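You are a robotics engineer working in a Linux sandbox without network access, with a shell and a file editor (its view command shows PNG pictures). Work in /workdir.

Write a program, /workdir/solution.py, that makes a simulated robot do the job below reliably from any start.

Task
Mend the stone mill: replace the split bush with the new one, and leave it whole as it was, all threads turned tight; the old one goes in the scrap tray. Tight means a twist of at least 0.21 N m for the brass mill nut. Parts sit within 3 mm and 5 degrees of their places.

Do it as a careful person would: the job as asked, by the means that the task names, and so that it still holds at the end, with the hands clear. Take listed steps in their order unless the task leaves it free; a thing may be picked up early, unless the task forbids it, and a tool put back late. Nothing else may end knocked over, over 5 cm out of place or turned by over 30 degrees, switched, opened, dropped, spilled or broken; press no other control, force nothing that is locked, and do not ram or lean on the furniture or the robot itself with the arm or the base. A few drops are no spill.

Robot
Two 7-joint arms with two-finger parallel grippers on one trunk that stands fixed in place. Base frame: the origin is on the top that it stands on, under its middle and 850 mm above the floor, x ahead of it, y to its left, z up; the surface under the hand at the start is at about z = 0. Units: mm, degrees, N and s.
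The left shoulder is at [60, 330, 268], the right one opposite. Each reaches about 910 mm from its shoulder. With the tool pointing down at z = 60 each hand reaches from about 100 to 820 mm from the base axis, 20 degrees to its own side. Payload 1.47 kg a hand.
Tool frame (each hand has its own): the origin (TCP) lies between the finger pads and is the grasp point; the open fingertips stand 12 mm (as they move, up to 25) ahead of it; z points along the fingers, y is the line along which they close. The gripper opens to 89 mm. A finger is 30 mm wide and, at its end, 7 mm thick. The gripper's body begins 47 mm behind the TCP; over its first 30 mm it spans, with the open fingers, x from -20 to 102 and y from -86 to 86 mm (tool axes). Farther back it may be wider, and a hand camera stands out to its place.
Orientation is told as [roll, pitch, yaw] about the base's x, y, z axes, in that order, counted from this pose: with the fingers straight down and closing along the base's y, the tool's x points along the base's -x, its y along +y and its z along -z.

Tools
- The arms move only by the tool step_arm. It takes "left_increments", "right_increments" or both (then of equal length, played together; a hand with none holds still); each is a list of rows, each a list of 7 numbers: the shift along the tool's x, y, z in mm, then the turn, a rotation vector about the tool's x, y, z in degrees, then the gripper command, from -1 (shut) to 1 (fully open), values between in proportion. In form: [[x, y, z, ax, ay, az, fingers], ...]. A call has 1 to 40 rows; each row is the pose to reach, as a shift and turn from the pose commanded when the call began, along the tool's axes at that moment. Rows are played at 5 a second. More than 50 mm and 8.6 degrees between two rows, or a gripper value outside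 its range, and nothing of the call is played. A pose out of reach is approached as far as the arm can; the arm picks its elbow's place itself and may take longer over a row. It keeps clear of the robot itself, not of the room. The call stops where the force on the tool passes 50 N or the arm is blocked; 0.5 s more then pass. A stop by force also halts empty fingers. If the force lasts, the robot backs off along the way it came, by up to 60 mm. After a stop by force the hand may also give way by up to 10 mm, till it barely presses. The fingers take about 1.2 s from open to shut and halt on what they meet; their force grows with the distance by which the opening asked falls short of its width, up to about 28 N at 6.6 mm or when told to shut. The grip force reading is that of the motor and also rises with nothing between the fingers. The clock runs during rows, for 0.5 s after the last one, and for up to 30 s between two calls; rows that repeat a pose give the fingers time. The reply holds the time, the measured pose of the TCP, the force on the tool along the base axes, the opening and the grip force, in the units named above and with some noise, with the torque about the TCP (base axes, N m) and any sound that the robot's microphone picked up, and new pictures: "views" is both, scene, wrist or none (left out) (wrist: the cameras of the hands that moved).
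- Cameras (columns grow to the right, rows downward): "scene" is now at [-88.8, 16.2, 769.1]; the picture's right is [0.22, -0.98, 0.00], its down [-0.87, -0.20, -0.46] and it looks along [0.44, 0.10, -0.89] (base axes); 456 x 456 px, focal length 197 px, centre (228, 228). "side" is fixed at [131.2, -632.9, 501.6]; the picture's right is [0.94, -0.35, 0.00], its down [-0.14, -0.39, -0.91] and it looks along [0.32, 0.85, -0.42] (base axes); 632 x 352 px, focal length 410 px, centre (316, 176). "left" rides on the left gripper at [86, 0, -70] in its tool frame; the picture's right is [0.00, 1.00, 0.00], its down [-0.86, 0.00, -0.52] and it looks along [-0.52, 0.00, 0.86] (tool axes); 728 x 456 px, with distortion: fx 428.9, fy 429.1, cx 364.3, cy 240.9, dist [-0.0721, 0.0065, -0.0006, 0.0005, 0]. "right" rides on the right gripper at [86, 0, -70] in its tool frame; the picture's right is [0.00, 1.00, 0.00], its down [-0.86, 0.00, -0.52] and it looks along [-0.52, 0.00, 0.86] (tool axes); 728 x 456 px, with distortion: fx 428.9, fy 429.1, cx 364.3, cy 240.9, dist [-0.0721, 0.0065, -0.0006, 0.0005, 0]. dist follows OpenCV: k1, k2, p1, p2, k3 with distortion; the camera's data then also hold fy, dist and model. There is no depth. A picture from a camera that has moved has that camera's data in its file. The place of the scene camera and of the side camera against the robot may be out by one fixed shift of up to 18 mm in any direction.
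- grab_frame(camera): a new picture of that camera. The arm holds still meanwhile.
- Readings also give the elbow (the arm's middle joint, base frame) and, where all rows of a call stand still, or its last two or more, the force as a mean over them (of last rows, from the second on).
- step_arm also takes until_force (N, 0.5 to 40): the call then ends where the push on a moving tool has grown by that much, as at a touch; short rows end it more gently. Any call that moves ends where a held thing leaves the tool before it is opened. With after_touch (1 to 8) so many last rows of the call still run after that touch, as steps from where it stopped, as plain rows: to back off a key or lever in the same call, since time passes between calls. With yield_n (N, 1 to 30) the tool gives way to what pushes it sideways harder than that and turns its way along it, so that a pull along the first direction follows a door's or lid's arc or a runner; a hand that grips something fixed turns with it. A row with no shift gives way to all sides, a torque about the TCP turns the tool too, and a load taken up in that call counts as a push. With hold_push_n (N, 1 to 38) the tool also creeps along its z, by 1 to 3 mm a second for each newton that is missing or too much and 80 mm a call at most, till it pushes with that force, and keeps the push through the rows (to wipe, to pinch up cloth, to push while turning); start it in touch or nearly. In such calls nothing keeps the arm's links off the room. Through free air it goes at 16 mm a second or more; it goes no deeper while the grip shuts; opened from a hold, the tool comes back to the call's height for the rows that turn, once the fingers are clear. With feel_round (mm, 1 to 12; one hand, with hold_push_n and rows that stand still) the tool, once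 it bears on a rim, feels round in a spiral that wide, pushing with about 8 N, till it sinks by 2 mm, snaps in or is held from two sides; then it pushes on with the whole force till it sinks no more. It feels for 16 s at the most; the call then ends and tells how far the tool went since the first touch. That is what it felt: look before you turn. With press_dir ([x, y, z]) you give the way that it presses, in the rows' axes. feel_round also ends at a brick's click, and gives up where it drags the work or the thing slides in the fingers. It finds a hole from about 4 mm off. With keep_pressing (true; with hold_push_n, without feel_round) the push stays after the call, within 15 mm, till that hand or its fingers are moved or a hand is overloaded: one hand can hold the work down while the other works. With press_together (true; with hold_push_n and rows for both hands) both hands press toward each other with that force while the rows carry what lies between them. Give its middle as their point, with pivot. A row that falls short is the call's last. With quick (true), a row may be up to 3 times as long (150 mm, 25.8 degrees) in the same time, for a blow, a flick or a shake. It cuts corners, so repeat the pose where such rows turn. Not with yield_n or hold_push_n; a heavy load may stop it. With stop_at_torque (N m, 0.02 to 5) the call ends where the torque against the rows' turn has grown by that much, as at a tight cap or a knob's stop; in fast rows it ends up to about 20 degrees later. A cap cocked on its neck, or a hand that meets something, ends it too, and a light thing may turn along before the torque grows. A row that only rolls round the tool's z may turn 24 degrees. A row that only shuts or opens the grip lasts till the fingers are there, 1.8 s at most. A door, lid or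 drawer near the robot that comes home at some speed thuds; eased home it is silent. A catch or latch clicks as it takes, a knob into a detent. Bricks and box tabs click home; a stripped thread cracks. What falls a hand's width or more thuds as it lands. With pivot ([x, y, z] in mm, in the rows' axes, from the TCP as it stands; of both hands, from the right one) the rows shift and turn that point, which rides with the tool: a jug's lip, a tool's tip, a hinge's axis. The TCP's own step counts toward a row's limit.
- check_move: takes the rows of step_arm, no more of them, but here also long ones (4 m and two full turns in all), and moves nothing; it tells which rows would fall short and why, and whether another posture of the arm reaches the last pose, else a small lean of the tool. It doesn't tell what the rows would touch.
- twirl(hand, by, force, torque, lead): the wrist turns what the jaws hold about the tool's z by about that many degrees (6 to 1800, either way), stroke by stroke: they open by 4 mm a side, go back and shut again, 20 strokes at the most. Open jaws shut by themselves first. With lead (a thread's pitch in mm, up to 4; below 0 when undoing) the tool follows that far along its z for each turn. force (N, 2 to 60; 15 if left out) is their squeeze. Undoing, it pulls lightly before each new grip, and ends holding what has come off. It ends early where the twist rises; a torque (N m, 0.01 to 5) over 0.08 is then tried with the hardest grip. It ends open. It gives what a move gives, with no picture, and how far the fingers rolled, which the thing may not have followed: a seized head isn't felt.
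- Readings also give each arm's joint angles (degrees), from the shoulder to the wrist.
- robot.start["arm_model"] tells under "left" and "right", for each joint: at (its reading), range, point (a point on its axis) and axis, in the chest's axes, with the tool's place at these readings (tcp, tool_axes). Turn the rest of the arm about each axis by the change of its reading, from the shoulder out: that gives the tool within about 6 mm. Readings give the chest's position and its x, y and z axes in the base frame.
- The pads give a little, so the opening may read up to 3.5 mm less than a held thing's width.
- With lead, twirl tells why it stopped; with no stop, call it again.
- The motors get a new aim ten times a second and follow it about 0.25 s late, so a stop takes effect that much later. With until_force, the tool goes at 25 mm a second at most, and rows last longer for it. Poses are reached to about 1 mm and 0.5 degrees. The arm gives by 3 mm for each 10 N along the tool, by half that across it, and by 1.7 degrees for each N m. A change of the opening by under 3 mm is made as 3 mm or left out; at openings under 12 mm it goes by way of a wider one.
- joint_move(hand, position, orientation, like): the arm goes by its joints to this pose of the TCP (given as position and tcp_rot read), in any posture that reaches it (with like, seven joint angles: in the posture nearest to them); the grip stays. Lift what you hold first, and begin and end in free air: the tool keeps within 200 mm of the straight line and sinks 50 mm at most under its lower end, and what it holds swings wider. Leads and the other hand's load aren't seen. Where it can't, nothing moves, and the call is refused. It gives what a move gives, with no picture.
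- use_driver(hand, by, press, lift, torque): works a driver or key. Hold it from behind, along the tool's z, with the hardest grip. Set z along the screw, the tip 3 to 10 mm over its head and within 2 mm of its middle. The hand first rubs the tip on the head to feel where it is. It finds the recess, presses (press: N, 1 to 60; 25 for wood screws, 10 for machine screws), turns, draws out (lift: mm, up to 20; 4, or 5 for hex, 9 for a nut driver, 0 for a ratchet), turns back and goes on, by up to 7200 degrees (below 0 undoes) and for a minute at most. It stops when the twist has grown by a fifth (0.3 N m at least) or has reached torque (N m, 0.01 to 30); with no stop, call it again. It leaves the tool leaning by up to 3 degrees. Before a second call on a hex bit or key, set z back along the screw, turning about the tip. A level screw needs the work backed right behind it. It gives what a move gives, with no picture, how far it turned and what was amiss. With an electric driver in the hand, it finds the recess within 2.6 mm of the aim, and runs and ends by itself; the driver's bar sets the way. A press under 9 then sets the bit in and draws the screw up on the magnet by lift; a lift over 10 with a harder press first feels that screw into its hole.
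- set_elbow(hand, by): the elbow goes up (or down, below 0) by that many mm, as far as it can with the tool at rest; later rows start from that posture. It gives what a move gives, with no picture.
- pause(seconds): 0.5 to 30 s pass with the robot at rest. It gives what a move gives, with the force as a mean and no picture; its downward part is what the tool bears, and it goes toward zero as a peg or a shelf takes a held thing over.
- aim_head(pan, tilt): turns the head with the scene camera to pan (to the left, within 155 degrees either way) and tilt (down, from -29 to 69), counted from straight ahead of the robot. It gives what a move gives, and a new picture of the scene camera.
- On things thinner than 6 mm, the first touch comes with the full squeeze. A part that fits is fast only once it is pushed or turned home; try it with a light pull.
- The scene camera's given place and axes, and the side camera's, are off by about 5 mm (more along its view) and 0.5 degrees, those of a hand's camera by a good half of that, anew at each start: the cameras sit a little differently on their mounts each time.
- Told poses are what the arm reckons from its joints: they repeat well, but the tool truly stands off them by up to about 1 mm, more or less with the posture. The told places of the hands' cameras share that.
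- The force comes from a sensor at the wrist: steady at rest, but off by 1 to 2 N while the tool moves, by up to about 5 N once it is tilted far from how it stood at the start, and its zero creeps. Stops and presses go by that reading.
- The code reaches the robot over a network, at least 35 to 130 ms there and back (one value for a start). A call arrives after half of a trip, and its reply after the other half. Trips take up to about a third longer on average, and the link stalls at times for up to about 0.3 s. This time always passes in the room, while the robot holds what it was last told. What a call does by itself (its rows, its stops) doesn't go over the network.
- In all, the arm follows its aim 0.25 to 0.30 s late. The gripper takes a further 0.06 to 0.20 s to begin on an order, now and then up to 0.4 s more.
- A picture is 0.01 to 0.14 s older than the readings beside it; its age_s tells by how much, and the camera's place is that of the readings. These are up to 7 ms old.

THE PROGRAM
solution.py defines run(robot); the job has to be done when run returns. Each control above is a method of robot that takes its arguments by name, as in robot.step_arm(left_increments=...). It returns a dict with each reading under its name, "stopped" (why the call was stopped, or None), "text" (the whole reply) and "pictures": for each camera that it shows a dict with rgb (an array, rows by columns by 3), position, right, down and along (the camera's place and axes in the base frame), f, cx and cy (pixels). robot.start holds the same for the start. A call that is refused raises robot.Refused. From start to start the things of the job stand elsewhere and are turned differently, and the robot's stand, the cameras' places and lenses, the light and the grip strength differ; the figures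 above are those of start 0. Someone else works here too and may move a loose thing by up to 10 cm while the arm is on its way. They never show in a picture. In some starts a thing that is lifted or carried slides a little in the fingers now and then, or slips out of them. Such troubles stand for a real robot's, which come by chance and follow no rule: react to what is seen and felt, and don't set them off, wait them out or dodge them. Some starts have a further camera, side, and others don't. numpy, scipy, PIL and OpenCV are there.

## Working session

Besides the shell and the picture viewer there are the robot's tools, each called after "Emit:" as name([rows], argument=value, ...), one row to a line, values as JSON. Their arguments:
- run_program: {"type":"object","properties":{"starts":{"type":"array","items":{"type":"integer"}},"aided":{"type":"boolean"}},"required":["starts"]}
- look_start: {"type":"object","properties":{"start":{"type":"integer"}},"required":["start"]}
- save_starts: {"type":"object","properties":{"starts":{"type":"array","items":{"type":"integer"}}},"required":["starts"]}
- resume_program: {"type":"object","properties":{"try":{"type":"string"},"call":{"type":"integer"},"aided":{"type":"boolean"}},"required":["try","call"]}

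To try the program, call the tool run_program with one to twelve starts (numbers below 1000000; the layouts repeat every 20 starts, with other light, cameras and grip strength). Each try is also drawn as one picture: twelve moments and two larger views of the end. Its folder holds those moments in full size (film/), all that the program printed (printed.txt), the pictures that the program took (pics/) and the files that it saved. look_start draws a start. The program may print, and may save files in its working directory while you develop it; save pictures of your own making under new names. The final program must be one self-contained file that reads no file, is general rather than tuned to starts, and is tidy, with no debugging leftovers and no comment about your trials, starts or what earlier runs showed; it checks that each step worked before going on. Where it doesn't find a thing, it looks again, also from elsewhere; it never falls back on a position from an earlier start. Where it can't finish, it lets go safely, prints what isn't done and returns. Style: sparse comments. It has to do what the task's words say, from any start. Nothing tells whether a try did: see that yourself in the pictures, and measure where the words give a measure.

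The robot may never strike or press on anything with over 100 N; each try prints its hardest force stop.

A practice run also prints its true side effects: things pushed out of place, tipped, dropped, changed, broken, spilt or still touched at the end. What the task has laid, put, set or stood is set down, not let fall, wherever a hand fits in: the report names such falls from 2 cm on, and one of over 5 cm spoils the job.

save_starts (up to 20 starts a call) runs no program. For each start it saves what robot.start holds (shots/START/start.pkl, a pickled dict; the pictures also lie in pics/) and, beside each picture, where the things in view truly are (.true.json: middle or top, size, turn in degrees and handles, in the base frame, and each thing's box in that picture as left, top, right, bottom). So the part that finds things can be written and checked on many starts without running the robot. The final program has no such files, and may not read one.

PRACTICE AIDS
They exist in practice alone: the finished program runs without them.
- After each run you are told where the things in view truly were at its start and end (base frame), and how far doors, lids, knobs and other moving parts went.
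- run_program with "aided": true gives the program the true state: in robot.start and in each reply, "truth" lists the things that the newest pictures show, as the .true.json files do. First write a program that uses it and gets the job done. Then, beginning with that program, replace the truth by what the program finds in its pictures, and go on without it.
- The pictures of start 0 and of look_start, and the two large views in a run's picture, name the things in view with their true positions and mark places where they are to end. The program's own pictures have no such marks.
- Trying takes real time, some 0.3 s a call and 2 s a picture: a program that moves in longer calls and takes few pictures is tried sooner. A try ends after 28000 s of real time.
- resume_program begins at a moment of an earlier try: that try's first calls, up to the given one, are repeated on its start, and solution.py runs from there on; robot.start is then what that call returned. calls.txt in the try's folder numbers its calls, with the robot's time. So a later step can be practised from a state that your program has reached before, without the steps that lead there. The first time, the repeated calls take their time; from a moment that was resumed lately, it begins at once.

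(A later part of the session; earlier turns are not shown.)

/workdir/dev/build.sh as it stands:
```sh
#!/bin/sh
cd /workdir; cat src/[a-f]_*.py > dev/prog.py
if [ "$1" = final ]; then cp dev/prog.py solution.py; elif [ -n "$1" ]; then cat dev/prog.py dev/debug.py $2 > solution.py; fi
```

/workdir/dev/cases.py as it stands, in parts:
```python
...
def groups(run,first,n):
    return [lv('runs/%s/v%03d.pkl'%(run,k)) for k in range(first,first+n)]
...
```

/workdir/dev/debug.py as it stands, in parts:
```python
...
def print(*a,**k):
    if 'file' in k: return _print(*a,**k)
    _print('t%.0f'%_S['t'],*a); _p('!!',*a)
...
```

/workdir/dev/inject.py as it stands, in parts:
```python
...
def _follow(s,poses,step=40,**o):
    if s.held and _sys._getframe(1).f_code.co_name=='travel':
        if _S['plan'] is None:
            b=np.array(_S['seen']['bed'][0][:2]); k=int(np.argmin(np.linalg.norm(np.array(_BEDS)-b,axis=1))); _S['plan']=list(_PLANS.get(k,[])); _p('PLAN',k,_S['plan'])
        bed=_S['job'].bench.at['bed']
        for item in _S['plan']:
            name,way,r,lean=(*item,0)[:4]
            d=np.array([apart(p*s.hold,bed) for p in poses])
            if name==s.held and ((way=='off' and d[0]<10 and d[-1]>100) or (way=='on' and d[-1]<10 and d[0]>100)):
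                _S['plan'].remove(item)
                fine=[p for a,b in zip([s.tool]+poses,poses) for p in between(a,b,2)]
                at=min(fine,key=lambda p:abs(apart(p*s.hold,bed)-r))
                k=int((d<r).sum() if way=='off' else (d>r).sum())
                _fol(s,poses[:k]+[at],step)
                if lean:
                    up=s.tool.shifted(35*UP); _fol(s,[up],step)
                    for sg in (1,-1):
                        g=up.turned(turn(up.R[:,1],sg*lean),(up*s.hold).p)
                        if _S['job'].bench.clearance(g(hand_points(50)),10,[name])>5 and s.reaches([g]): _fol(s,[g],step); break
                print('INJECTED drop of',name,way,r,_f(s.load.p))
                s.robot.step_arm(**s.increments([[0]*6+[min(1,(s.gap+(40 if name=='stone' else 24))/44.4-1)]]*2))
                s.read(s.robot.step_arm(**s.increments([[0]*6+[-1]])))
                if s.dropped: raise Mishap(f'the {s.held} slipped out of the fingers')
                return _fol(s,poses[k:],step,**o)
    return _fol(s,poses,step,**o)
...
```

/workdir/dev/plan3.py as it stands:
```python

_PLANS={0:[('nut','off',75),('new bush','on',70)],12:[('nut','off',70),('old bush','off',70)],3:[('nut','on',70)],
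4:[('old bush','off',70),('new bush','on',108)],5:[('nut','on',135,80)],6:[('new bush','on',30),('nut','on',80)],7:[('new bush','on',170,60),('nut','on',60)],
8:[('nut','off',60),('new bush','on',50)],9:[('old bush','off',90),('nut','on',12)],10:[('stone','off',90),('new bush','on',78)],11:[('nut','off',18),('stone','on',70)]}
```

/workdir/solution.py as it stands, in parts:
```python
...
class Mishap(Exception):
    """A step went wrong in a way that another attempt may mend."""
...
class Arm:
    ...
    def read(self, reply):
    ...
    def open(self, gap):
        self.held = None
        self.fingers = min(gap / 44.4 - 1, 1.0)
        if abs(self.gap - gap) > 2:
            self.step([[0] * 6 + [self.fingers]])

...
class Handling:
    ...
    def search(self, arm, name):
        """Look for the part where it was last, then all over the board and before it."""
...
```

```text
truly, at the start (base frame, mm): stone mill bed middle [287.0, 90.0, 68.0], turned -89.0 degrees; new bush middle [203.0, 376.0, 36.0], turned -89.0 degrees; top millstone middle [287.0, 126.0, 93.0], turned -89.0 degrees; brass mill nut middle [287.0, 107.0, 126.0], turned -89.0 degrees; split bush middle [287.0, 107.0, 88.0], turned -89.0 degrees; mill scrap top [291.0, -136.0, 12.0], turned -89.0 degrees; market dial scale pan middle [554.0, 327.0, 203.0], slid to 0.0 (shut 0.0, open 16.0); stone mill leaflet middle [545.0, 6.0, 133.0], turned -90.0 degrees; market dial scale middle [551.0, 327.0, 85.0], turned -96.0 degrees; scrap tray middle [291.0, -136.0, 21.0], turned -89.0 degrees; mill board middle [287.0, 107.0, 4.0], turned -89.0 degrees; label printer print button middle [510.0, 495.0, 78.0], slid to -0.0 (shut 0.0, open 2.0); cookie can lid middle [265.0, 485.0, 2.0], turned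 90.0 degrees; label printer roll cover middle [583.0, 520.0, 104.0], turned to -0.0 degrees (shut 0.0, open 100.0); impulse bag sealer press arm middle [550.0, -364.0, 132.0], turned to -24.0 degrees (shut -24.0, open 0.0); empty cookie can middle [270.0, 590.0, 50.0], turned 90.0 degrees
truly, at the end (base frame, mm): stone mill bed middle [288.0, 89.0, 68.0], turned -89.0 degrees; new bush middle [288.0, 107.0, 88.0], turned -158.0 degrees; top millstone middle [288.0, 125.0, 93.0], turned -89.0 degrees; brass mill nut middle [288.0, 106.0, 126.0], turned 156.0 degrees; split bush middle [293.0, -135.0, 40.0], turned -112.0 degrees; mill scrap top [291.0, -136.0, 12.0], turned -89.0 degrees; can seamer lifting lever middle [478.0, 720.0, 124.0], turned to 0.0 degrees (shut 0.0, open 50.0); can seamer middle [505.0, 820.0, 150.0], turned -90.0 degrees; empty cookie can middle [270.0, 590.0, 50.0], turned 90.0 degrees; cashew cookie middle [270.0, 700.0, 43.0], turned 90.0 degrees; full cookie can middle [270.0, 700.0, 50.0], turned 90.0 degrees; cashew cookie middle [270.0, 700.0, 34.0], turned 90.0 degrees; impulse bag sealer film dial middle [499.0, -545.0, 56.0], turned to 0.0 degrees (shut 0.0, open 90.0); market dial scale pan middle [554.0, 327.0, 203.0], slid to 0.0 (shut 0.0, open 16.0); label printer roll cover middle [583.0, 520.0, 104.0], turned to -0.0 degrees (shut 0.0, open 100.0); cashew cookie middle [270.0, 700.0, 25.0], turned 90.0 degrees
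truly, parts that move: market dial scale pan slides from 0 (shut) to 16 (open) mm: 0 at the start, 0 to 0 on the way, 0 at the end; label printer print button slides from 0 (shut) to 2 (open) mm: -0 at the start, -0 to -0 on the way, -0 at the end; label printer roll cover turns from 0 (shut) to 100 (open) degrees: -0 at the start, -0 to -0 on the way, -0 at the end; impulse bag sealer press arm turns from -24 (shut) to 0 (open) degrees: -24 at the start, -24 to -24 on the way, -24 at the end; can seamer lifting lever turns from 0 (shut) to 50 (open) degrees: 0 at the start, 0 to 0 on the way, 0 at the end; impulse bag sealer film dial turns from 0 (shut) to 90 (open) degrees: 0 at the start, 0 to 0 on the way, 0 at the end
The mill is mended, with a twist of 0.31 N m on the nut.

start 155: the program ran to its end; ended at 521 s after 319 calls; force stops 0; side effects: none; picture: runs/015_start155/film.png
truly, at the start (base frame, mm): stone mill bed middle [280.0, 16.0, 68.0], turned -90.0 degrees; new bush middle [198.0, 303.0, 36.0], turned -90.0 degrees; top millstone middle [280.0, 52.0, 93.0], turned -90.0 degrees; brass mill nut middle [280.0, 33.0, 126.0], turned -90.0 degrees; mill scrap top [282.0, -210.0, 12.0], turned -90.0 degrees; market dial scale pan middle [508.0, 293.0, 203.0], slid to 0.0 (shut 0.0, open 16.0); market dial scale middle [504.0, 292.0, 85.0], turned -87.0 degrees; stone mill leaflet middle [528.0, -49.0, 133.0], turned -87.0 degrees; label printer roll cover middle [583.0, 470.0, 104.0], turned to -0.0 degrees (shut 0.0, open 100.0); scrap tray middle [282.0, -210.0, 21.0], turned -90.0 degrees; cookie can lid middle [265.0, 435.0, 2.0], turned 90.0 degrees; mill board middle [280.0, 33.0, 4.0], turned -90.0 degrees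; label printer middle [533.0, 470.0, 51.0], turned -90.0 degrees; empty cookie can middle [270.0, 540.0, 50.0], turned 90.0 degrees; impulse bag sealer press arm middle [550.0, -414.0, 132.0], turned to -24.0 degrees (shut -24.0, open 0.0); label printer plug middle [731.0, 430.0, 130.0], turned -90.0 degrees
truly, at the end (base frame, mm): stone mill bed middle [281.0, 17.0, 68.0], turned -90.0 degrees; new bush middle [281.0, 35.0, 88.0], turned -124.0 degrees; top millstone middle [282.0, 53.0, 93.0], turned -89.0 degrees; brass mill nut middle [281.0, 34.0, 126.0], turned 162.0 degrees; split bush middle [283.0, -209.0, 40.0], turned -128.0 degrees; mill scrap top [282.0, -209.0, 12.0], turned -90.0 degrees; can seamer chuck middle [470.0, 770.0, 190.0], turned to -0.0 degrees (shut 0.0, open 360.0); cookie can lid middle [270.0, 650.0, 102.0], turned 90.0 degrees; can seamer lifting lever middle [478.0, 670.0, 124.0], turned to 0.0 degrees (shut 0.0, open 50.0); can seamer middle [505.0, 770.0, 150.0], turned -90.0 degrees; cashew cookie middle [270.0, 650.0, 43.0], turned 90.0 degrees; full cookie can middle [270.0, 650.0, 50.0], turned 90.0 degrees; cashew cookie middle [270.0, 650.0, 34.0], turned 90.0 degrees; empty cookie can middle [270.0, 540.0, 50.0], turned 90.0 degrees; cashew cookie middle [270.0, 650.0, 25.0], turned 90.0 degrees; impulse bag sealer press arm middle [550.0, -414.0, 132.0], turned to -24.0 degrees (shut -24.0, open 0.0)
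truly, parts that move: market dial scale pan slides from 0 (shut) to 16 (open) mm: 0 at the start, 0 to 0 on the way, 0 at the end; label printer roll cover turns from 0 (shut) to 100 (open) degrees: -0 at the start, -0 to -0 on the way, -0 at the end; impulse bag sealer press arm turns from -24 (shut) to 0 (open) degrees: -24 at the start, -24 to -24 on the way, -24 at the end; can seamer chuck turns from 0 (shut) to 360 (open) degrees: -0 at the start, -0 to -0 on the way, -0 at the end; can seamer lifting lever turns from 0 (shut) to 50 (open) degrees: 0 at the start, 0 to 0 on the way, 0 at the end; can seamer turntable turns from 0 (shut) to 360 (open) degrees: -0 at the start, -0 to -0 on the way, -0 at the end; label printer print button slides from 0 (shut) to 2 (open) mm: -0 at the start, -0 to -0 on the way, -0 at the end
The mill is mended, with a twist of 0.33 N m on the nut.
```

```bash
cd /workdir; cp solution.py dev/final_015.py; cat > dev/z9.py <<'E'
import re,glob,numpy as np
for f in sorted(glob.glob('runs/01[0124]_*/log.txt')):
    bed=None;out=[];b0=None;tr=False
    for l in open(f):
        m=re.search(r'TRUE bed \[(\S+) (\S+) ',l)
        if m:
            bed=np.array(m.groups(),float)
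            if b0 is None: b0=bed
        if l.startswith('!! Try'): tr=True
        if l.startswith('== STEP') and any(k in l for k in ('take off the top','fit the new','put the top','screw')): out.append('%3d %3d%s'%(*(bed-b0),'*' if tr else ' '))
    out.append('%3d %3d%s'%(*(bed-b0),'*' if tr else ' '))
    print(f[5:17].ljust(13),' | '.join(out))
E
python3 dev/z9.py
```

```text
010_start10/    1   0  |   1   0  |   1   0  |   1   0  |   2   1 
010_start12/    1   0  |   1   0  |   0   1  |   0   1  |   1   1 
010_start13/   -1   0  |  -1   0  |  -2   0  |  -2   0  |  -2   0 
010_start14/    0   1* |   0   1* |   0   1* |   0   1* |  -1   1*
010_start15/    0   0  |   0   0  |   0   0  |   0   0  |   0  -1 
010_start16/    1   0  |   1   0  |   1   0  |   1   0  |   1   0 
010_start17/   -1   0  |  -1   0  |  -2   0* |  -2   0* |  -2   0*
010_start18/    1  -1  |   1  -1  |   1  -1  |   1  -1  |   0  -2 
010_start19/    0   0  |   0   0  |   0   0* |   0   0* |  -1   0*
010_start9/l    0   1  |   0   1  |   0   1  |   0   1  |  -1   1 
011_start20/   -1   0* |  -1   0* |  -1   0* |  -1   0* |  -1  -1*
011_start21/    0   0*
011_start22/    1   0  |   2   0* |   1   0* |   1   0* |   2  -1*
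011_start23/   -1   0  |  -1   0* |  -1   0* |  -1   0* |  -1   0*
011_start24/    1   0  |   1   0* |   1   0*
011_start25/   -1   0  |  -1   0  |  -1   0  |  -1   0* |  -1   0*
011_start26/    0   0  |   0   0  |   0   0* |   0   0* |   0   0*
011_start27/    1   1  |   1   1  |   1   1  |   1   1* |   1   2*
011_start28/    1   0*
011_start29/    0   0  |   0   0  |   0   0  |   0   0  |   0   0*
011_start30/    1   1  |   1   1* |   0   1* |   0   1* |   0   1*
011_start31/    0  -1*
012_start40/    0   0* |   0   0* |   0   0* |   0   0* |   0   0*
012_start41/    0   0* |   0   0*
012_start42/    1   0*
012_start43/    0  -1  |   0  -1  |   0  -1  |   0  -1  |   0  -1*
012_start44/    1   1  |   1   1*
012_start45/    0   0* |   0   0* |   0   0* |   0   0* |  -1   0*
012_start46/    1   1  |   1   1  |   1   1* |   1   1* |   1   1*
012_start47/   -1  -1  |  -1  -1  |  -1  -1* |  -1  -1* |  -1  -1*
012_start48/    1   0* |   1   0* |   1   0* |   1   0* |   1   0*
012_start49/   -1   0  |  -1   0*
012_start50/    1   0* |   1   0* |   1   0* |   1   0* |   2   0*
012_start51/    1  -1* |   1  -1* |   1  -1* |   1  -1* |   2  -2*
014_start121    1  -1  |   1  -1  |   1  -1  |   1  -1  |   1  -1 
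014_start60/    0   0* |   0   0* |   0   0* |   0   0* |   0   0*
014_start63/   -1   1  |  -1   1  |  -1   1  |  -1   1  |  -2   1*
014_start64/    1   0* |   1   0* |   1   0* |   1   0* |   1   0*
014_start65/    0  -1  |   0  -1* |   0  -1* |   0  -1* |   0  -1*
014_start66/    0   0* |   0   0* |   0   0* |   0   0* |   0  -1*
014_start67/    0   1* |   0   1* |   0   1* |   0   1* |  -1   1*
014_start68/    1  -1* |   1  -1* |   1  -1* |   1  -1* |   2  -1*
014_start69/   -1   0  |  -1   0  |  -1   0  |  -1   0  |  -1   0*
014_start70/    0  -1  |   0  -1* |   0  -1* |   0  -1* |  -1  -2*
014_start71/    0   0* |   0   0* |   0   0* |   0   0* |   1   1*
014_start72/    0   0* |   0   0* |   0   0* |   0   0* |   0  -1*
```

View /workdir/runs/015_start144/film.png

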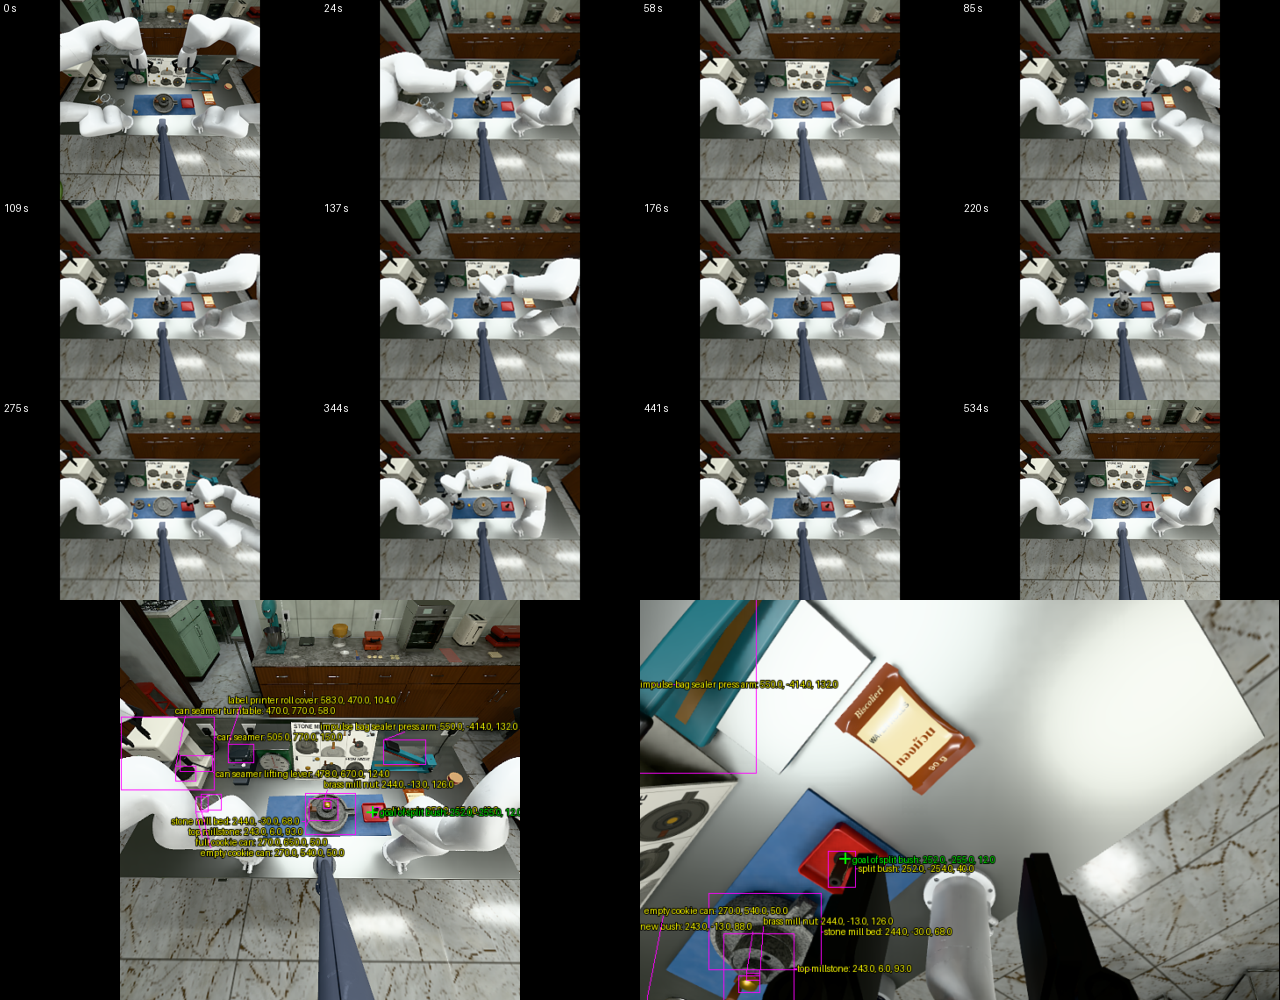

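```bash
cd /workdir; python3 - <<'E'
s=open('dev/inject.py').read()
a="                if lean:\n"
assert s.count(a)==1
s=s.replace(a,"                if lean<0:\n                    print('INJECTED mishap with',name,'in hand'); raise Mishap('practice')\n"+a)
open('dev/inject.py','w').write(s)
p=open('dev/plan3.py').read().rstrip()
open('dev/plan4.py','w').write(p+"\n_PLANS.update({1:[('nut','off',4,-1),('nut','off',4,-1),('stone','on',60,-1),('stone','on',120)],2:[('new bush','on',20,-1),('old bush','off',60,-1),('nut','on',40,-1)]})\n")
E
dev/build.sh dbg "dev/inject.py dev/plan4.py"; python3 -c "import ast;ast.parse(open('solution.py').read())"
```

```text
(no output)
```

Emit:
run_program(starts=[80,81,82,83,84,85,86,87,88,90,91,92], aided=true)

```text
start 80: the program ran to its end; ended at 738 s after 443 calls; force stops 0; side effects: none; picture: runs/016_start80/film.png
truly, at the start (base frame, mm): stone mill bed middle [335.0, 96.0, 68.0], turned -90.0 degrees; new bush middle [255.0, 383.0, 36.0], turned -90.0 degrees; top millstone middle [335.0, 132.0, 93.0], turned -90.0 degrees; brass mill nut middle [335.0, 113.0, 126.0], turned -90.0 degrees; split bush middle [335.0, 113.0, 88.0], turned -90.0 degrees; mill scrap top [334.0, -130.0, 12.0], turned -90.0 degrees; market dial scale pan middle [637.0, 343.0, 203.0], slid to 0.0 (shut 0.0, open 16.0); label printer print button middle [510.0, 495.0, 78.0], slid to -0.0 (shut 0.0, open 2.0); label printer roll cover middle [583.0, 520.0, 104.0], turned to -0.0 degrees (shut 0.0, open 100.0); cookie can lid middle [265.0, 485.0, 2.0], turned 90.0 degrees; empty cookie can middle [270.0, 590.0, 50.0], turned 90.0 degrees; scrap tray middle [334.0, -130.0, 21.0], turned -90.0 degrees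; market dial scale middle [634.0, 343.0, 85.0], turned -91.0 degrees; stone mill leaflet middle [583.0, 8.0, 133.0], turned -90.0 degrees; label printer middle [533.0, 520.0, 51.0], turned -90.0 degrees; mill board middle [335.0, 113.0, 4.0], turned -90.0 degrees
truly, at the end (base frame, mm): stone mill bed middle [334.0, 97.0, 68.0], turned -90.0 degrees; new bush middle [333.0, 114.0, 88.0], turned -98.0 degrees; top millstone middle [333.0, 133.0, 93.0], turned -90.0 degrees; brass mill nut middle [334.0, 114.0, 126.0], turned 23.0 degrees; split bush middle [335.0, -128.0, 40.0], turned -128.0 degrees; mill scrap top [334.0, -130.0, 12.0], turned -90.0 degrees; cookie can lid middle [270.0, 700.0, 102.0], turned 90.0 degrees; can seamer chuck middle [470.0, 820.0, 190.0], turned to -0.0 degrees (shut 0.0, open 360.0); can seamer lifting lever middle [478.0, 720.0, 124.0], turned to 0.0 degrees (shut 0.0, open 50.0); can seamer middle [505.0, 820.0, 150.0], turned -90.0 degrees; empty cookie can middle [270.0, 590.0, 50.0], turned 90.0 degrees; cashew cookie middle [270.0, 700.0, 43.0], turned 90.0 degrees; label printer print button middle [510.0, 495.0, 78.0], slid to -0.0 (shut 0.0, open 2.0); full cookie can middle [270.0, 700.0, 50.0], turned 90.0 degrees; impulse bag sealer film dial middle [499.0, -545.0, 56.0], turned to 0.0 degrees (shut 0.0, open 90.0); label printer roll cover middle [583.0, 520.0, 104.0], turned to -0.0 degrees (shut 0.0, open 100.0)
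truly, parts that move: market dial scale pan slides from 0 (shut) to 16 (open) mm: 0 at the start, 0 to 0 on the way, 0 at the end; label printer print button slides from 0 (shut) to 2 (open) mm: -0 at the start, -0 to -0 on the way, -0 at the end; label printer roll cover turns from 0 (shut) to 100 (open) degrees: -0 at the start, -0 to -0 on the way, -0 at the end; can seamer chuck turns from 0 (shut) to 360 (open) degrees: -0 at the start, -0 to -0 on the way, -0 at the end; can seamer lifting lever turns from 0 (shut) to 50 (open) degrees: 0 at the start, 0 to 0 on the way, 0 at the end; impulse bag sealer film dial turns from 0 (shut) to 90 (open) degrees: 0 at the start, 0 to 0 on the way, 0 at the end; impulse bag sealer press arm turns from -24 (shut) to 0 (open) degrees: -24 at the start, -24 to -24 on the way, -24 at the end
t201 INJECTED drop of nut off 75 [301.3 46.3 126.5]
t204 Trying again: the nut slipped out of the fingers
t255 Trying again: the right hand cannot get at the nut
t435 INJECTED drop of new bush on 70 [314.7 180.9 87.2]
t438 Trying again: the new bush slipped out of the fingers
t738 The mill is mended, with a twist of 0.30 N m on the nut.
t738 real 1163 calls 443 pics 63

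start 81: the program ran to its end; ended at 842 s after 515 calls; force stops 0; side effects: none; picture: runs/016_start81/film.png
truly, at the start (base frame, mm): stone mill bed middle [250.0, 70.0, 68.0], turned -93.0 degrees; new bush middle [187.0, 361.0, 36.0], turned -93.0 degrees; top millstone middle [252.0, 105.0, 93.0], turned -93.0 degrees; brass mill nut middle [251.0, 87.0, 126.0], turned -93.0 degrees; mill scrap top [237.0, -156.0, 12.0], turned -93.0 degrees; market dial scale pan middle [519.0, 343.0, 203.0], slid to 0.0 (shut 0.0, open 16.0); market dial scale middle [516.0, 343.0, 85.0], turned -93.0 degrees; label printer print button middle [460.0, 495.0, 78.0], slid to -0.0 (shut 0.0, open 2.0); stone mill leaflet middle [526.0, 11.0, 133.0], turned -93.0 degrees; label printer roll cover middle [533.0, 520.0, 104.0], turned to -0.0 degrees (shut 0.0, open 100.0); label printer middle [482.0, 520.0, 51.0], turned -90.0 degrees; label printer plug middle [681.0, 480.0, 130.0], turned -90.0 degrees; cookie can lid middle [215.0, 485.0, 2.0], turned 90.0 degrees; scrap tray middle [237.0, -156.0, 21.0], turned -93.0 degrees; mill board middle [251.0, 87.0, 4.0], turned -93.0 degrees; empty cookie can middle [220.0, 590.0, 50.0], turned 90.0 degrees
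truly, at the end (base frame, mm): stone mill bed middle [252.0, 68.0, 68.0], turned -93.0 degrees; new bush middle [253.0, 85.0, 88.0], turned -157.0 degrees; top millstone middle [254.0, 104.0, 93.0], turned -93.0 degrees; brass mill nut middle [253.0, 85.0, 126.0], turned 43.0 degrees; split bush middle [239.0, -156.0, 40.0], turned -113.0 degrees; mill scrap top [237.0, -157.0, 12.0], turned -93.0 degrees; can seamer chuck middle [420.0, 820.0, 190.0], turned to -0.0 degrees (shut 0.0, open 360.0); can seamer lifting lever middle [428.0, 720.0, 124.0], turned to 0.0 degrees (shut 0.0, open 50.0); cookie can lid middle [220.0, 700.0, 102.0], turned 90.0 degrees; can seamer middle [455.0, 820.0, 150.0], turned -90.0 degrees; market dial scale pan middle [519.0, 343.0, 203.0], slid to 0.0 (shut 0.0, open 16.0); label printer roll cover middle [533.0, 520.0, 104.0], turned to -0.0 degrees (shut 0.0, open 100.0); impulse bag sealer film dial middle [449.0, -545.0, 56.0], turned to 0.0 degrees (shut 0.0, open 90.0); empty cookie can middle [220.0, 590.0, 50.0], turned 90.0 degrees; impulse bag sealer press arm middle [500.0, -364.0, 132.0], turned to -24.0 degrees (shut -24.0, open 0.0); full cookie can middle [220.0, 700.0, 50.0], turned 90.0 degrees
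truly, parts that move: market dial scale pan slides from 0 (shut) to 16 (open) mm: 0 at the start, 0 to 0 on the way, 0 at the end; label printer print button slides from 0 (shut) to 2 (open) mm: -0 at the start, -0 to -0 on the way, -0 at the end; label printer roll cover turns from 0 (shut) to 100 (open) degrees: -0 at the start, -0 to -0 on the way, -0 at the end; impulse bag sealer press arm turns from -24 (shut) to 0 (open) degrees: -24 at the start, -24 to -24 on the way, -24 at the end; can seamer chuck turns from 0 (shut) to 360 (open) degrees: -0 at the start, -0 to -0 on the way, -0 at the end; can seamer lifting lever turns from 0 (shut) to 50 (open) degrees: 0 at the start, 0 to 0 on the way, 0 at the end; impulse bag sealer film dial turns from 0 (shut) to 90 (open) degrees: 0 at the start, 0 to 0 on the way, 0 at the end; can seamer turntable turns from 0 (shut) to 360 (open) degrees: -0 at the start, -0 to -0 on the way, -0 at the end
t217 INJECTED mishap with nut in hand
t217 Trying again: practice
t219 INJECTED mishap with nut in hand
t416 INJECTED mishap with stone in hand
t416 Trying again: practice
t503 Trying again: the stone is nowhere to be seen
t564 INJECTED drop of stone on 120 [277.4 203.7 81.4]
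t568 Trying again: the stone slipped out of the fingers
t841 The mill is mended, with a twist of 0.31 N m on the nut.
t841 real 1304 calls 515 pics 74

start 82: the program ran to its end; ended at 963 s after 596 calls; force stops 0; side effects: none; picture: runs/016_start82/film.png
truly, at the start (base frame, mm): stone mill bed middle [265.0, 15.0, 68.0], turned -90.0 degrees; new bush middle [185.0, 302.0, 36.0], turned -90.0 degrees; top millstone middle [265.0, 51.0, 93.0], turned -90.0 degrees; brass mill nut middle [265.0, 32.0, 126.0], turned -90.0 degrees; mill scrap top [265.0, -211.0, 12.0], turned -90.0 degrees; market dial scale pan middle [544.0, 375.0, 203.0], slid to 0.0 (shut 0.0, open 16.0); market dial scale middle [541.0, 374.0, 85.0], turned -89.0 degrees; impulse bag sealer press arm middle [550.0, -314.0, 132.0], turned to -24.0 degrees (shut -24.0, open 0.0); stone mill leaflet middle [554.0, 57.0, 133.0], turned -93.0 degrees; scrap tray middle [265.0, -211.0, 21.0], turned -90.0 degrees; label printer print button middle [510.0, 545.0, 78.0], slid to -0.0 (shut 0.0, open 2.0); mill board middle [265.0, 32.0, 4.0], turned -90.0 degrees; label printer roll cover middle [583.0, 570.0, 104.0], turned to -0.0 degrees (shut 0.0, open 100.0); cookie can lid middle [265.0, 535.0, 2.0], turned 90.0 degrees
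truly, at the end (base frame, mm): stone mill bed middle [264.0, 15.0, 68.0], turned -90.0 degrees; new bush middle [264.0, 31.0, 88.0], turned -158.0 degrees; top millstone middle [265.0, 50.0, 93.0], turned -89.0 degrees; brass mill nut middle [264.0, 32.0, 126.0], turned 36.0 degrees; split bush middle [266.0, -209.0, 40.0], turned -118.0 degrees; mill scrap top [265.0, -211.0, 12.0], turned -90.0 degrees; can seamer lifting lever middle [478.0, 770.0, 124.0], turned to 0.0 degrees (shut 0.0, open 50.0); market dial scale pan middle [544.0, 375.0, 203.0], slid to 0.0 (shut 0.0, open 16.0); label printer print button middle [510.0, 545.0, 78.0], slid to -0.0 (shut 0.0, open 2.0); empty cookie can middle [270.0, 640.0, 50.0], turned 90.0 degrees; label printer roll cover middle [583.0, 570.0, 104.0], turned to -0.0 degrees (shut 0.0, open 100.0); impulse bag sealer film dial middle [499.0, -495.0, 56.0], turned to 0.0 degrees (shut 0.0, open 90.0); can seamer middle [505.0, 870.0, 150.0], turned -90.0 degrees; cookie can lid middle [265.0, 535.0, 2.0], turned 90.0 degrees; ribbon reel middle [470.0, -650.0, 11.0], turned 90.0 degrees
truly, parts that move: market dial scale pan slides from 0 (shut) to 16 (open) mm: 0 at the start, 0 to 0 on the way, 0 at the end; impulse bag sealer press arm turns from -24 (shut) to 0 (open) degrees: -24 at the start, -24 to -24 on the way, -24 at the end; label printer print button slides from 0 (shut) to 2 (open) mm: -0 at the start, -0 to -0 on the way, -0 at the end; label printer roll cover turns from 0 (shut) to 100 (open) degrees: -0 at the start, -0 to -0 on the way, -0 at the end; can seamer lifting lever turns from 0 (shut) to 50 (open) degrees: 0 at the start, 0 to 0 on the way, 0 at the end; can seamer chuck turns from 0 (shut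) to 360 (open) degrees: -0 at the start, -0 to -0 on the way, -0 at the end; impulse bag sealer film dial turns from 0 (shut) to 90 (open) degrees: 0 at the start, 0 to 0 on the way, 0 at the end
t264 INJECTED mishap with old bush in hand
t264 Trying again: practice
t379 INJECTED mishap with new bush in hand
t379 Trying again: practice
t470 Trying again: the stone slipped out of the fingers
t549 Trying again: the stone is nowhere to be seen
t637 Trying again: the nut slipped out of the fingers
t769 INJECTED mishap with nut in hand
t769 Trying again: practice
t963 The mill is mended, with a twist of 0.28 N m on the nut.
t963 real 1573 calls 596 pics 97

start 83: the program ran to its end; ended at 660 s after 398 calls; force stops 0; side effects: none; picture: runs/016_start83/film.png
truly, at the start (base frame, mm): stone mill bed middle [305.0, 69.0, 68.0], turned -99.0 degrees; new bush middle [268.0, 365.0, 36.0], turned -99.0 degrees; top millstone middle [310.0, 104.0, 93.0], turned -99.0 degrees; brass mill nut middle [307.0, 86.0, 126.0], turned -99.0 degrees; split bush middle [307.0, 86.0, 88.0], turned -99.0 degrees; mill scrap top [271.0, -154.0, 12.0], turned -99.0 degrees; market dial scale pan middle [648.0, 330.0, 203.0], slid to -0.0 (shut 0.0, open 16.0); stone mill leaflet middle [584.0, 9.0, 133.0], turned -89.0 degrees; label printer print button middle [510.0, 495.0, 78.0], slid to -0.0 (shut 0.0, open 2.0); scrap tray middle [271.0, -154.0, 21.0], turned -99.0 degrees; impulse bag sealer press arm middle [550.0, -364.0, 132.0], turned to -24.0 degrees (shut -24.0, open 0.0); cookie can lid middle [265.0, 485.0, 2.0], turned 90.0 degrees; mill board middle [307.0, 86.0, 4.0], turned -99.0 degrees; label printer roll cover middle [583.0, 520.0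, 104.0], turned to -0.0 degrees (shut 0.0, open 100.0); market dial scale middle [645.0, 329.0, 85.0], turned -88.0 degrees; empty cookie can middle [270.0, 590.0, 50.0], turned 90.0 degrees
truly, at the end (base frame, mm): stone mill bed middle [304.0, 69.0, 68.0], turned -99.0 degrees; new bush middle [307.0, 85.0, 88.0], turned -158.0 degrees; top millstone middle [309.0, 104.0, 93.0], turned -98.0 degrees; brass mill nut middle [307.0, 85.0, 126.0], turned 86.0 degrees; split bush middle [272.0, -154.0, 40.0], turned -113.0 degrees; mill scrap top [271.0, -155.0, 12.0], turned -99.0 degrees; cookie can lid middle [270.0, 700.0, 102.0], turned 90.0 degrees; can seamer lifting lever middle [478.0, 720.0, 124.0], turned to 0.0 degrees (shut 0.0, open 50.0); can seamer middle [505.0, 820.0, 150.0], turned -90.0 degrees; empty cookie can middle [270.0, 590.0, 50.0], turned 90.0 degrees; label printer print button middle [510.0, 495.0, 78.0], slid to -0.0 (shut 0.0, open 2.0); full cookie can middle [270.0, 700.0, 50.0], turned 90.0 degrees; impulse bag sealer film dial middle [499.0, -545.0, 56.0], turned to 0.0 degrees (shut 0.0, open 90.0); label printer roll cover middle [583.0, 520.0, 104.0], turned to -0.0 degrees (shut 0.0, open 100.0); impulse bag sealer press arm middle [550.0, -364.0, 132.0], turned to -24.0 degrees (shut -24.0, open 0.0); wafer rolls bag middle [320.0, -439.0, 13.0]
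truly, parts that move: market dial scale pan slides from 0 (shut) to 16 (open) mm: -0 at the start, -0 to -0 on the way, -0 at the end; label printer print button slides from 0 (shut) to 2 (open) mm: -0 at the start, -0 to -0 on the way, -0 at the end; impulse bag sealer press arm turns from -24 (shut) to 0 (open) degrees: -24 at the start, -24 to -24 on the way, -24 at the end; label printer roll cover turns from 0 (shut) to 100 (open) degrees: -0 at the start, -0 to -0 on the way, -0 at the end; can seamer chuck turns from 0 (shut) to 360 (open) degrees: -0 at the start, -0 to -0 on the way, -0 at the end; can seamer lifting lever turns from 0 (shut) to 50 (open) degrees: 0 at the start, 0 to 0 on the way, 0 at the end; impulse bag sealer film dial turns from 0 (shut) to 90 (open) degrees: 0 at the start, 0 to 0 on the way, 0 at the end
t383 INJECTED drop of nut on 70 [261.7 30.8 128.3]
t386 Trying again: the nut slipped out of the fingers
t660 The mill is mended, with a twist of 0.29 N m on the nut.
t660 real 1058 calls 398 pics 52

start 84: the program ran to its end; ended at 2502 s after 897 calls; force stops 0; side effects: none; picture: runs/016_start84/film.png
truly, at the start (base frame, mm): stone mill bed middle [246.0, -30.0, 68.0], turned -89.0 degrees; new bush middle [160.0, 255.0, 36.0], turned -89.0 degrees; top millstone middle [246.0, 6.0, 93.0], turned -89.0 degrees; brass mill nut middle [246.0, -13.0, 126.0], turned -89.0 degrees; mill scrap top [252.0, -256.0, 12.0], turned -89.0 degrees; market dial scale pan middle [593.0, 268.0, 203.0], slid to 0.0 (shut 0.0, open 16.0); stone mill leaflet middle [554.0, -47.0, 133.0], turned -92.0 degrees; market dial scale middle [589.0, 268.0, 85.0], turned -91.0 degrees; scrap tray middle [252.0,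 -256.0, 21.0], turned -89.0 degrees; mill board middle [246.0, -13.0, 4.0], turned -89.0 degrees; impulse bag sealer press arm middle [550.0, -414.0, 132.0], turned to -24.0 degrees (shut -24.0, open 0.0); label printer print button middle [510.0, 445.0, 78.0], slid to -0.0 (shut 0.0, open 2.0); cookie can lid middle [265.0, 435.0, 2.0], turned 90.0 degrees; label printer roll cover middle [583.0, 470.0, 104.0], turned to -0.0 degrees (shut 0.0, open 100.0)
truly, at the end (base frame, mm): stone mill bed middle [248.0, -30.0, 68.0], turned -89.0 degrees; new bush middle [160.0, 255.0, 36.0], turned -89.0 degrees; top millstone middle [264.0, 246.0, 41.0], turned -88.0 degrees; brass mill nut middle [263.0, 133.0, 18.0], turned 9.0 degrees; split bush middle [249.0, -83.0, 66.0], turned -101.0 degrees; mill scrap top [252.0, -256.0, 12.0], turned -89.0 degrees; cookie can lid middle [270.0, 650.0, 102.0], turned 90.0 degrees; can seamer lifting lever middle [478.0, 670.0, 124.0], turned to 0.0 degrees (shut 0.0, open 50.0); can seamer middle [505.0, 770.0, 150.0], turned -90.0 degrees; cashew cookie middle [270.0, 650.0, 43.0], turned 90.0 degrees; full cookie can middle [270.0, 650.0, 50.0], turned 90.0 degrees; empty cookie can middle [270.0, 540.0, 50.0], turned 90.0 degrees; impulse bag sealer film dial middle [499.0, -595.0, 56.0], turned to 0.0 degrees (shut 0.0, open 90.0); impulse bag sealer press arm middle [550.0, -414.0, 132.0], turned to -24.0 degrees (shut -24.0, open 0.0); wafer rolls bag middle [320.0, -489.0, 13.0]; label printer roll cover middle [583.0, 470.0, 104.0], turned to -0.0 degrees (shut 0.0, open 100.0)
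truly, parts that move: market dial scale pan slides from 0 (shut) to 16 (open) mm: 0 at the start, 0 to 0 on the way, 0 at the end; impulse bag sealer press arm turns from -24 (shut) to 0 (open) degrees: -24 at the start, -24 to -24 on the way, -24 at the end; label printer print button slides from 0 (shut) to 2 (open) mm: -0 at the start, -0 to -0 on the way, -0 at the end; label printer roll cover turns from 0 (shut) to 100 (open) degrees: -0 at the start, -0 to -0 on the way, -0 at the end; can seamer chuck turns from 0 (shut) to 360 (open) degrees: -0 at the start, -0 to -0 on the way, -0 at the end; can seamer lifting lever turns from 0 (shut) to 50 (open) degrees: 0 at the start, 0 to 0 on the way, 0 at the end; can seamer turntable turns from 0 (shut) to 360 (open) degrees: -0 at the start, -0 to -0 on the way, -0 at the end; impulse bag sealer film dial turns from 0 (shut) to 90 (open) degrees: 0 at the start, 0 to 0 on the way, 0 at the end
t282 INJECTED drop of old bush off 70 [249.7 -82.1 82.5]
t285 Trying again: the old bush slipped out of the fingers
t487 Trying again: the old bush does not stay in sight
t687 Trying again: the old bush does not stay in sight
t889 Trying again: the old bush does not stay in sight
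t1089 Trying again: the old bush does not stay in sight
t1290 Trying again: the old bush does not stay in sight
t1491 Trying again: the old bush does not stay in sight
t1692 Trying again: the old bush does not stay in sight
t1892 Trying again: the old bush does not stay in sight
t2092 Trying again: the old bush does not stay in sight
t2292 Trying again: the old bush does not stay in sight
t2493 Trying again: the old bush does not stay in sight
t2502 Not done: put the split bush in the scrap tray; fit the new bush; put the top stone back; screw the nut on tight
t2502 real 6894 calls 897 pics 200

start 85: the program ran to its end; ended at 4252 s after 3149 calls; force stops 0; side effects: none; picture: runs/016_start85/film.png
truly, at the start (base frame, mm): stone mill bed middle [276.0, -4.0, 68.0], turned -91.0 degrees; new bush middle [201.0, 284.0, 36.0], turned -91.0 degrees; top millstone middle [276.0, 31.0, 93.0], turned -91.0 degrees; brass mill nut middle [276.0, 13.0, 126.0], turned -91.0 degrees; mill scrap top [272.0, -230.0, 12.0], turned -91.0 degrees; market dial scale pan middle [559.0, 287.0, 203.0], slid to 0.0 (shut 0.0, open 16.0); stone mill leaflet middle [548.0, -50.0, 133.0], turned -89.0 degrees; scrap tray middle [272.0, -230.0, 21.0], turned -91.0 degrees; mill board middle [276.0, 13.0, 4.0], turned -91.0 degrees; market dial scale middle [556.0, 286.0, 85.0], turned -79.0 degrees; impulse bag sealer press arm middle [550.0, -414.0, 132.0], turned to -24.0 degrees (shut -24.0, open 0.0); label printer print button middle [510.0, 445.0, 78.0], slid to -0.0 (shut 0.0, open 2.0)
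truly, at the end (base frame, mm): stone mill bed middle [276.0, -5.0, 68.0], turned -91.0 degrees; new bush middle [277.0, 13.0, 88.0], turned -113.0 degrees; top millstone middle [277.0, 31.0, 93.0], turned -91.0 degrees; brass mill nut middle [247.0, 233.0, 18.0], turned 44.0 degrees; split bush middle [274.0, -230.0, 40.0], turned -129.0 degrees; mill scrap top [272.0, -230.0, 12.0], turned -91.0 degrees; can seamer chuck middle [470.0, 770.0, 190.0], turned to -0.0 degrees (shut 0.0, open 360.0); cookie can lid middle [270.0, 650.0, 102.0], turned 90.0 degrees; can seamer lifting lever middle [478.0, 670.0, 124.0], turned to 0.0 degrees (shut 0.0, open 50.0); can seamer middle [505.0, 770.0, 150.0], turned -90.0 degrees; cashew cookie middle [270.0, 650.0, 43.0], turned 90.0 degrees; full cookie can middle [270.0, 650.0, 50.0], turned 90.0 degrees; cashew cookie middle [270.0, 650.0, 34.0], turned 90.0 degrees; empty cookie can middle [270.0, 540.0, 50.0], turned 90.0 degrees; impulse bag sealer film dial middle [499.0, -595.0, 56.0], turned to 0.0 degrees (shut 0.0, open 90.0); cashew cookie middle [270.0, 650.0, 25.0], turned 90.0 degrees
truly, parts that move: market dial scale pan slides from 0 (shut) to 16 (open) mm: 0 at the start, 0 to 0 on the way, 0 at the end; impulse bag sealer press arm turns from -24 (shut) to 0 (open) degrees: -24 at the start, -24 to -24 on the way, -24 at the end; label printer print button slides from 0 (shut) to 2 (open) mm: -0 at the start, -0 to -0 on the way, -0 at the end; can seamer lifting lever turns from 0 (shut) to 50 (open) degrees: 0 at the start, 0 to 0 on the way, 0 at the end; can seamer turntable turns from 0 (shut) to 360 (open) degrees: -0 at the start, -0 to -0 on the way, -0 at the end; label printer roll cover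 turns from 0 (shut) to 100 (open) degrees: -0 at the start, -0 to -0 on the way, -0 at the end; impulse bag sealer film dial turns from 0 (shut) to 90 (open) degrees: 0 at the start, 0 to 0 on the way, 0 at the end; can seamer chuck turns from 0 (shut) to 360 (open) degrees: -0 at the start, -0 to -0 on the way, -0 at the end
t398 INJECTED drop of nut on 135 [285.7 144.7 114.7]
t401 Trying again: the nut slipped out of the fingers
t728 Trying again: the nut does not stand on the board
t1086 Trying again: the nut does not stand on the board
t1429 Trying again: the nut does not stand on the board
t1764 Trying again: the nut does not stand on the board
t2125 Trying again: the nut does not stand on the board
t2479 Trying again: the nut does not stand on the board
t2849 Trying again: the nut does not stand on the board
t3209 Trying again: the nut does not stand on the board
t3546 Trying again: the nut does not stand on the board
t3897 Trying again: the nut does not stand on the board
t4243 Trying again: the nut does not stand on the board
t4252 Not done: screw the nut on tight
t4252 real 6159 calls 3149 pics 466

start 86: the program ran to its end; ended at 700 s after 403 calls; force stops 0; side effects: none; picture: runs/016_start86/film.png
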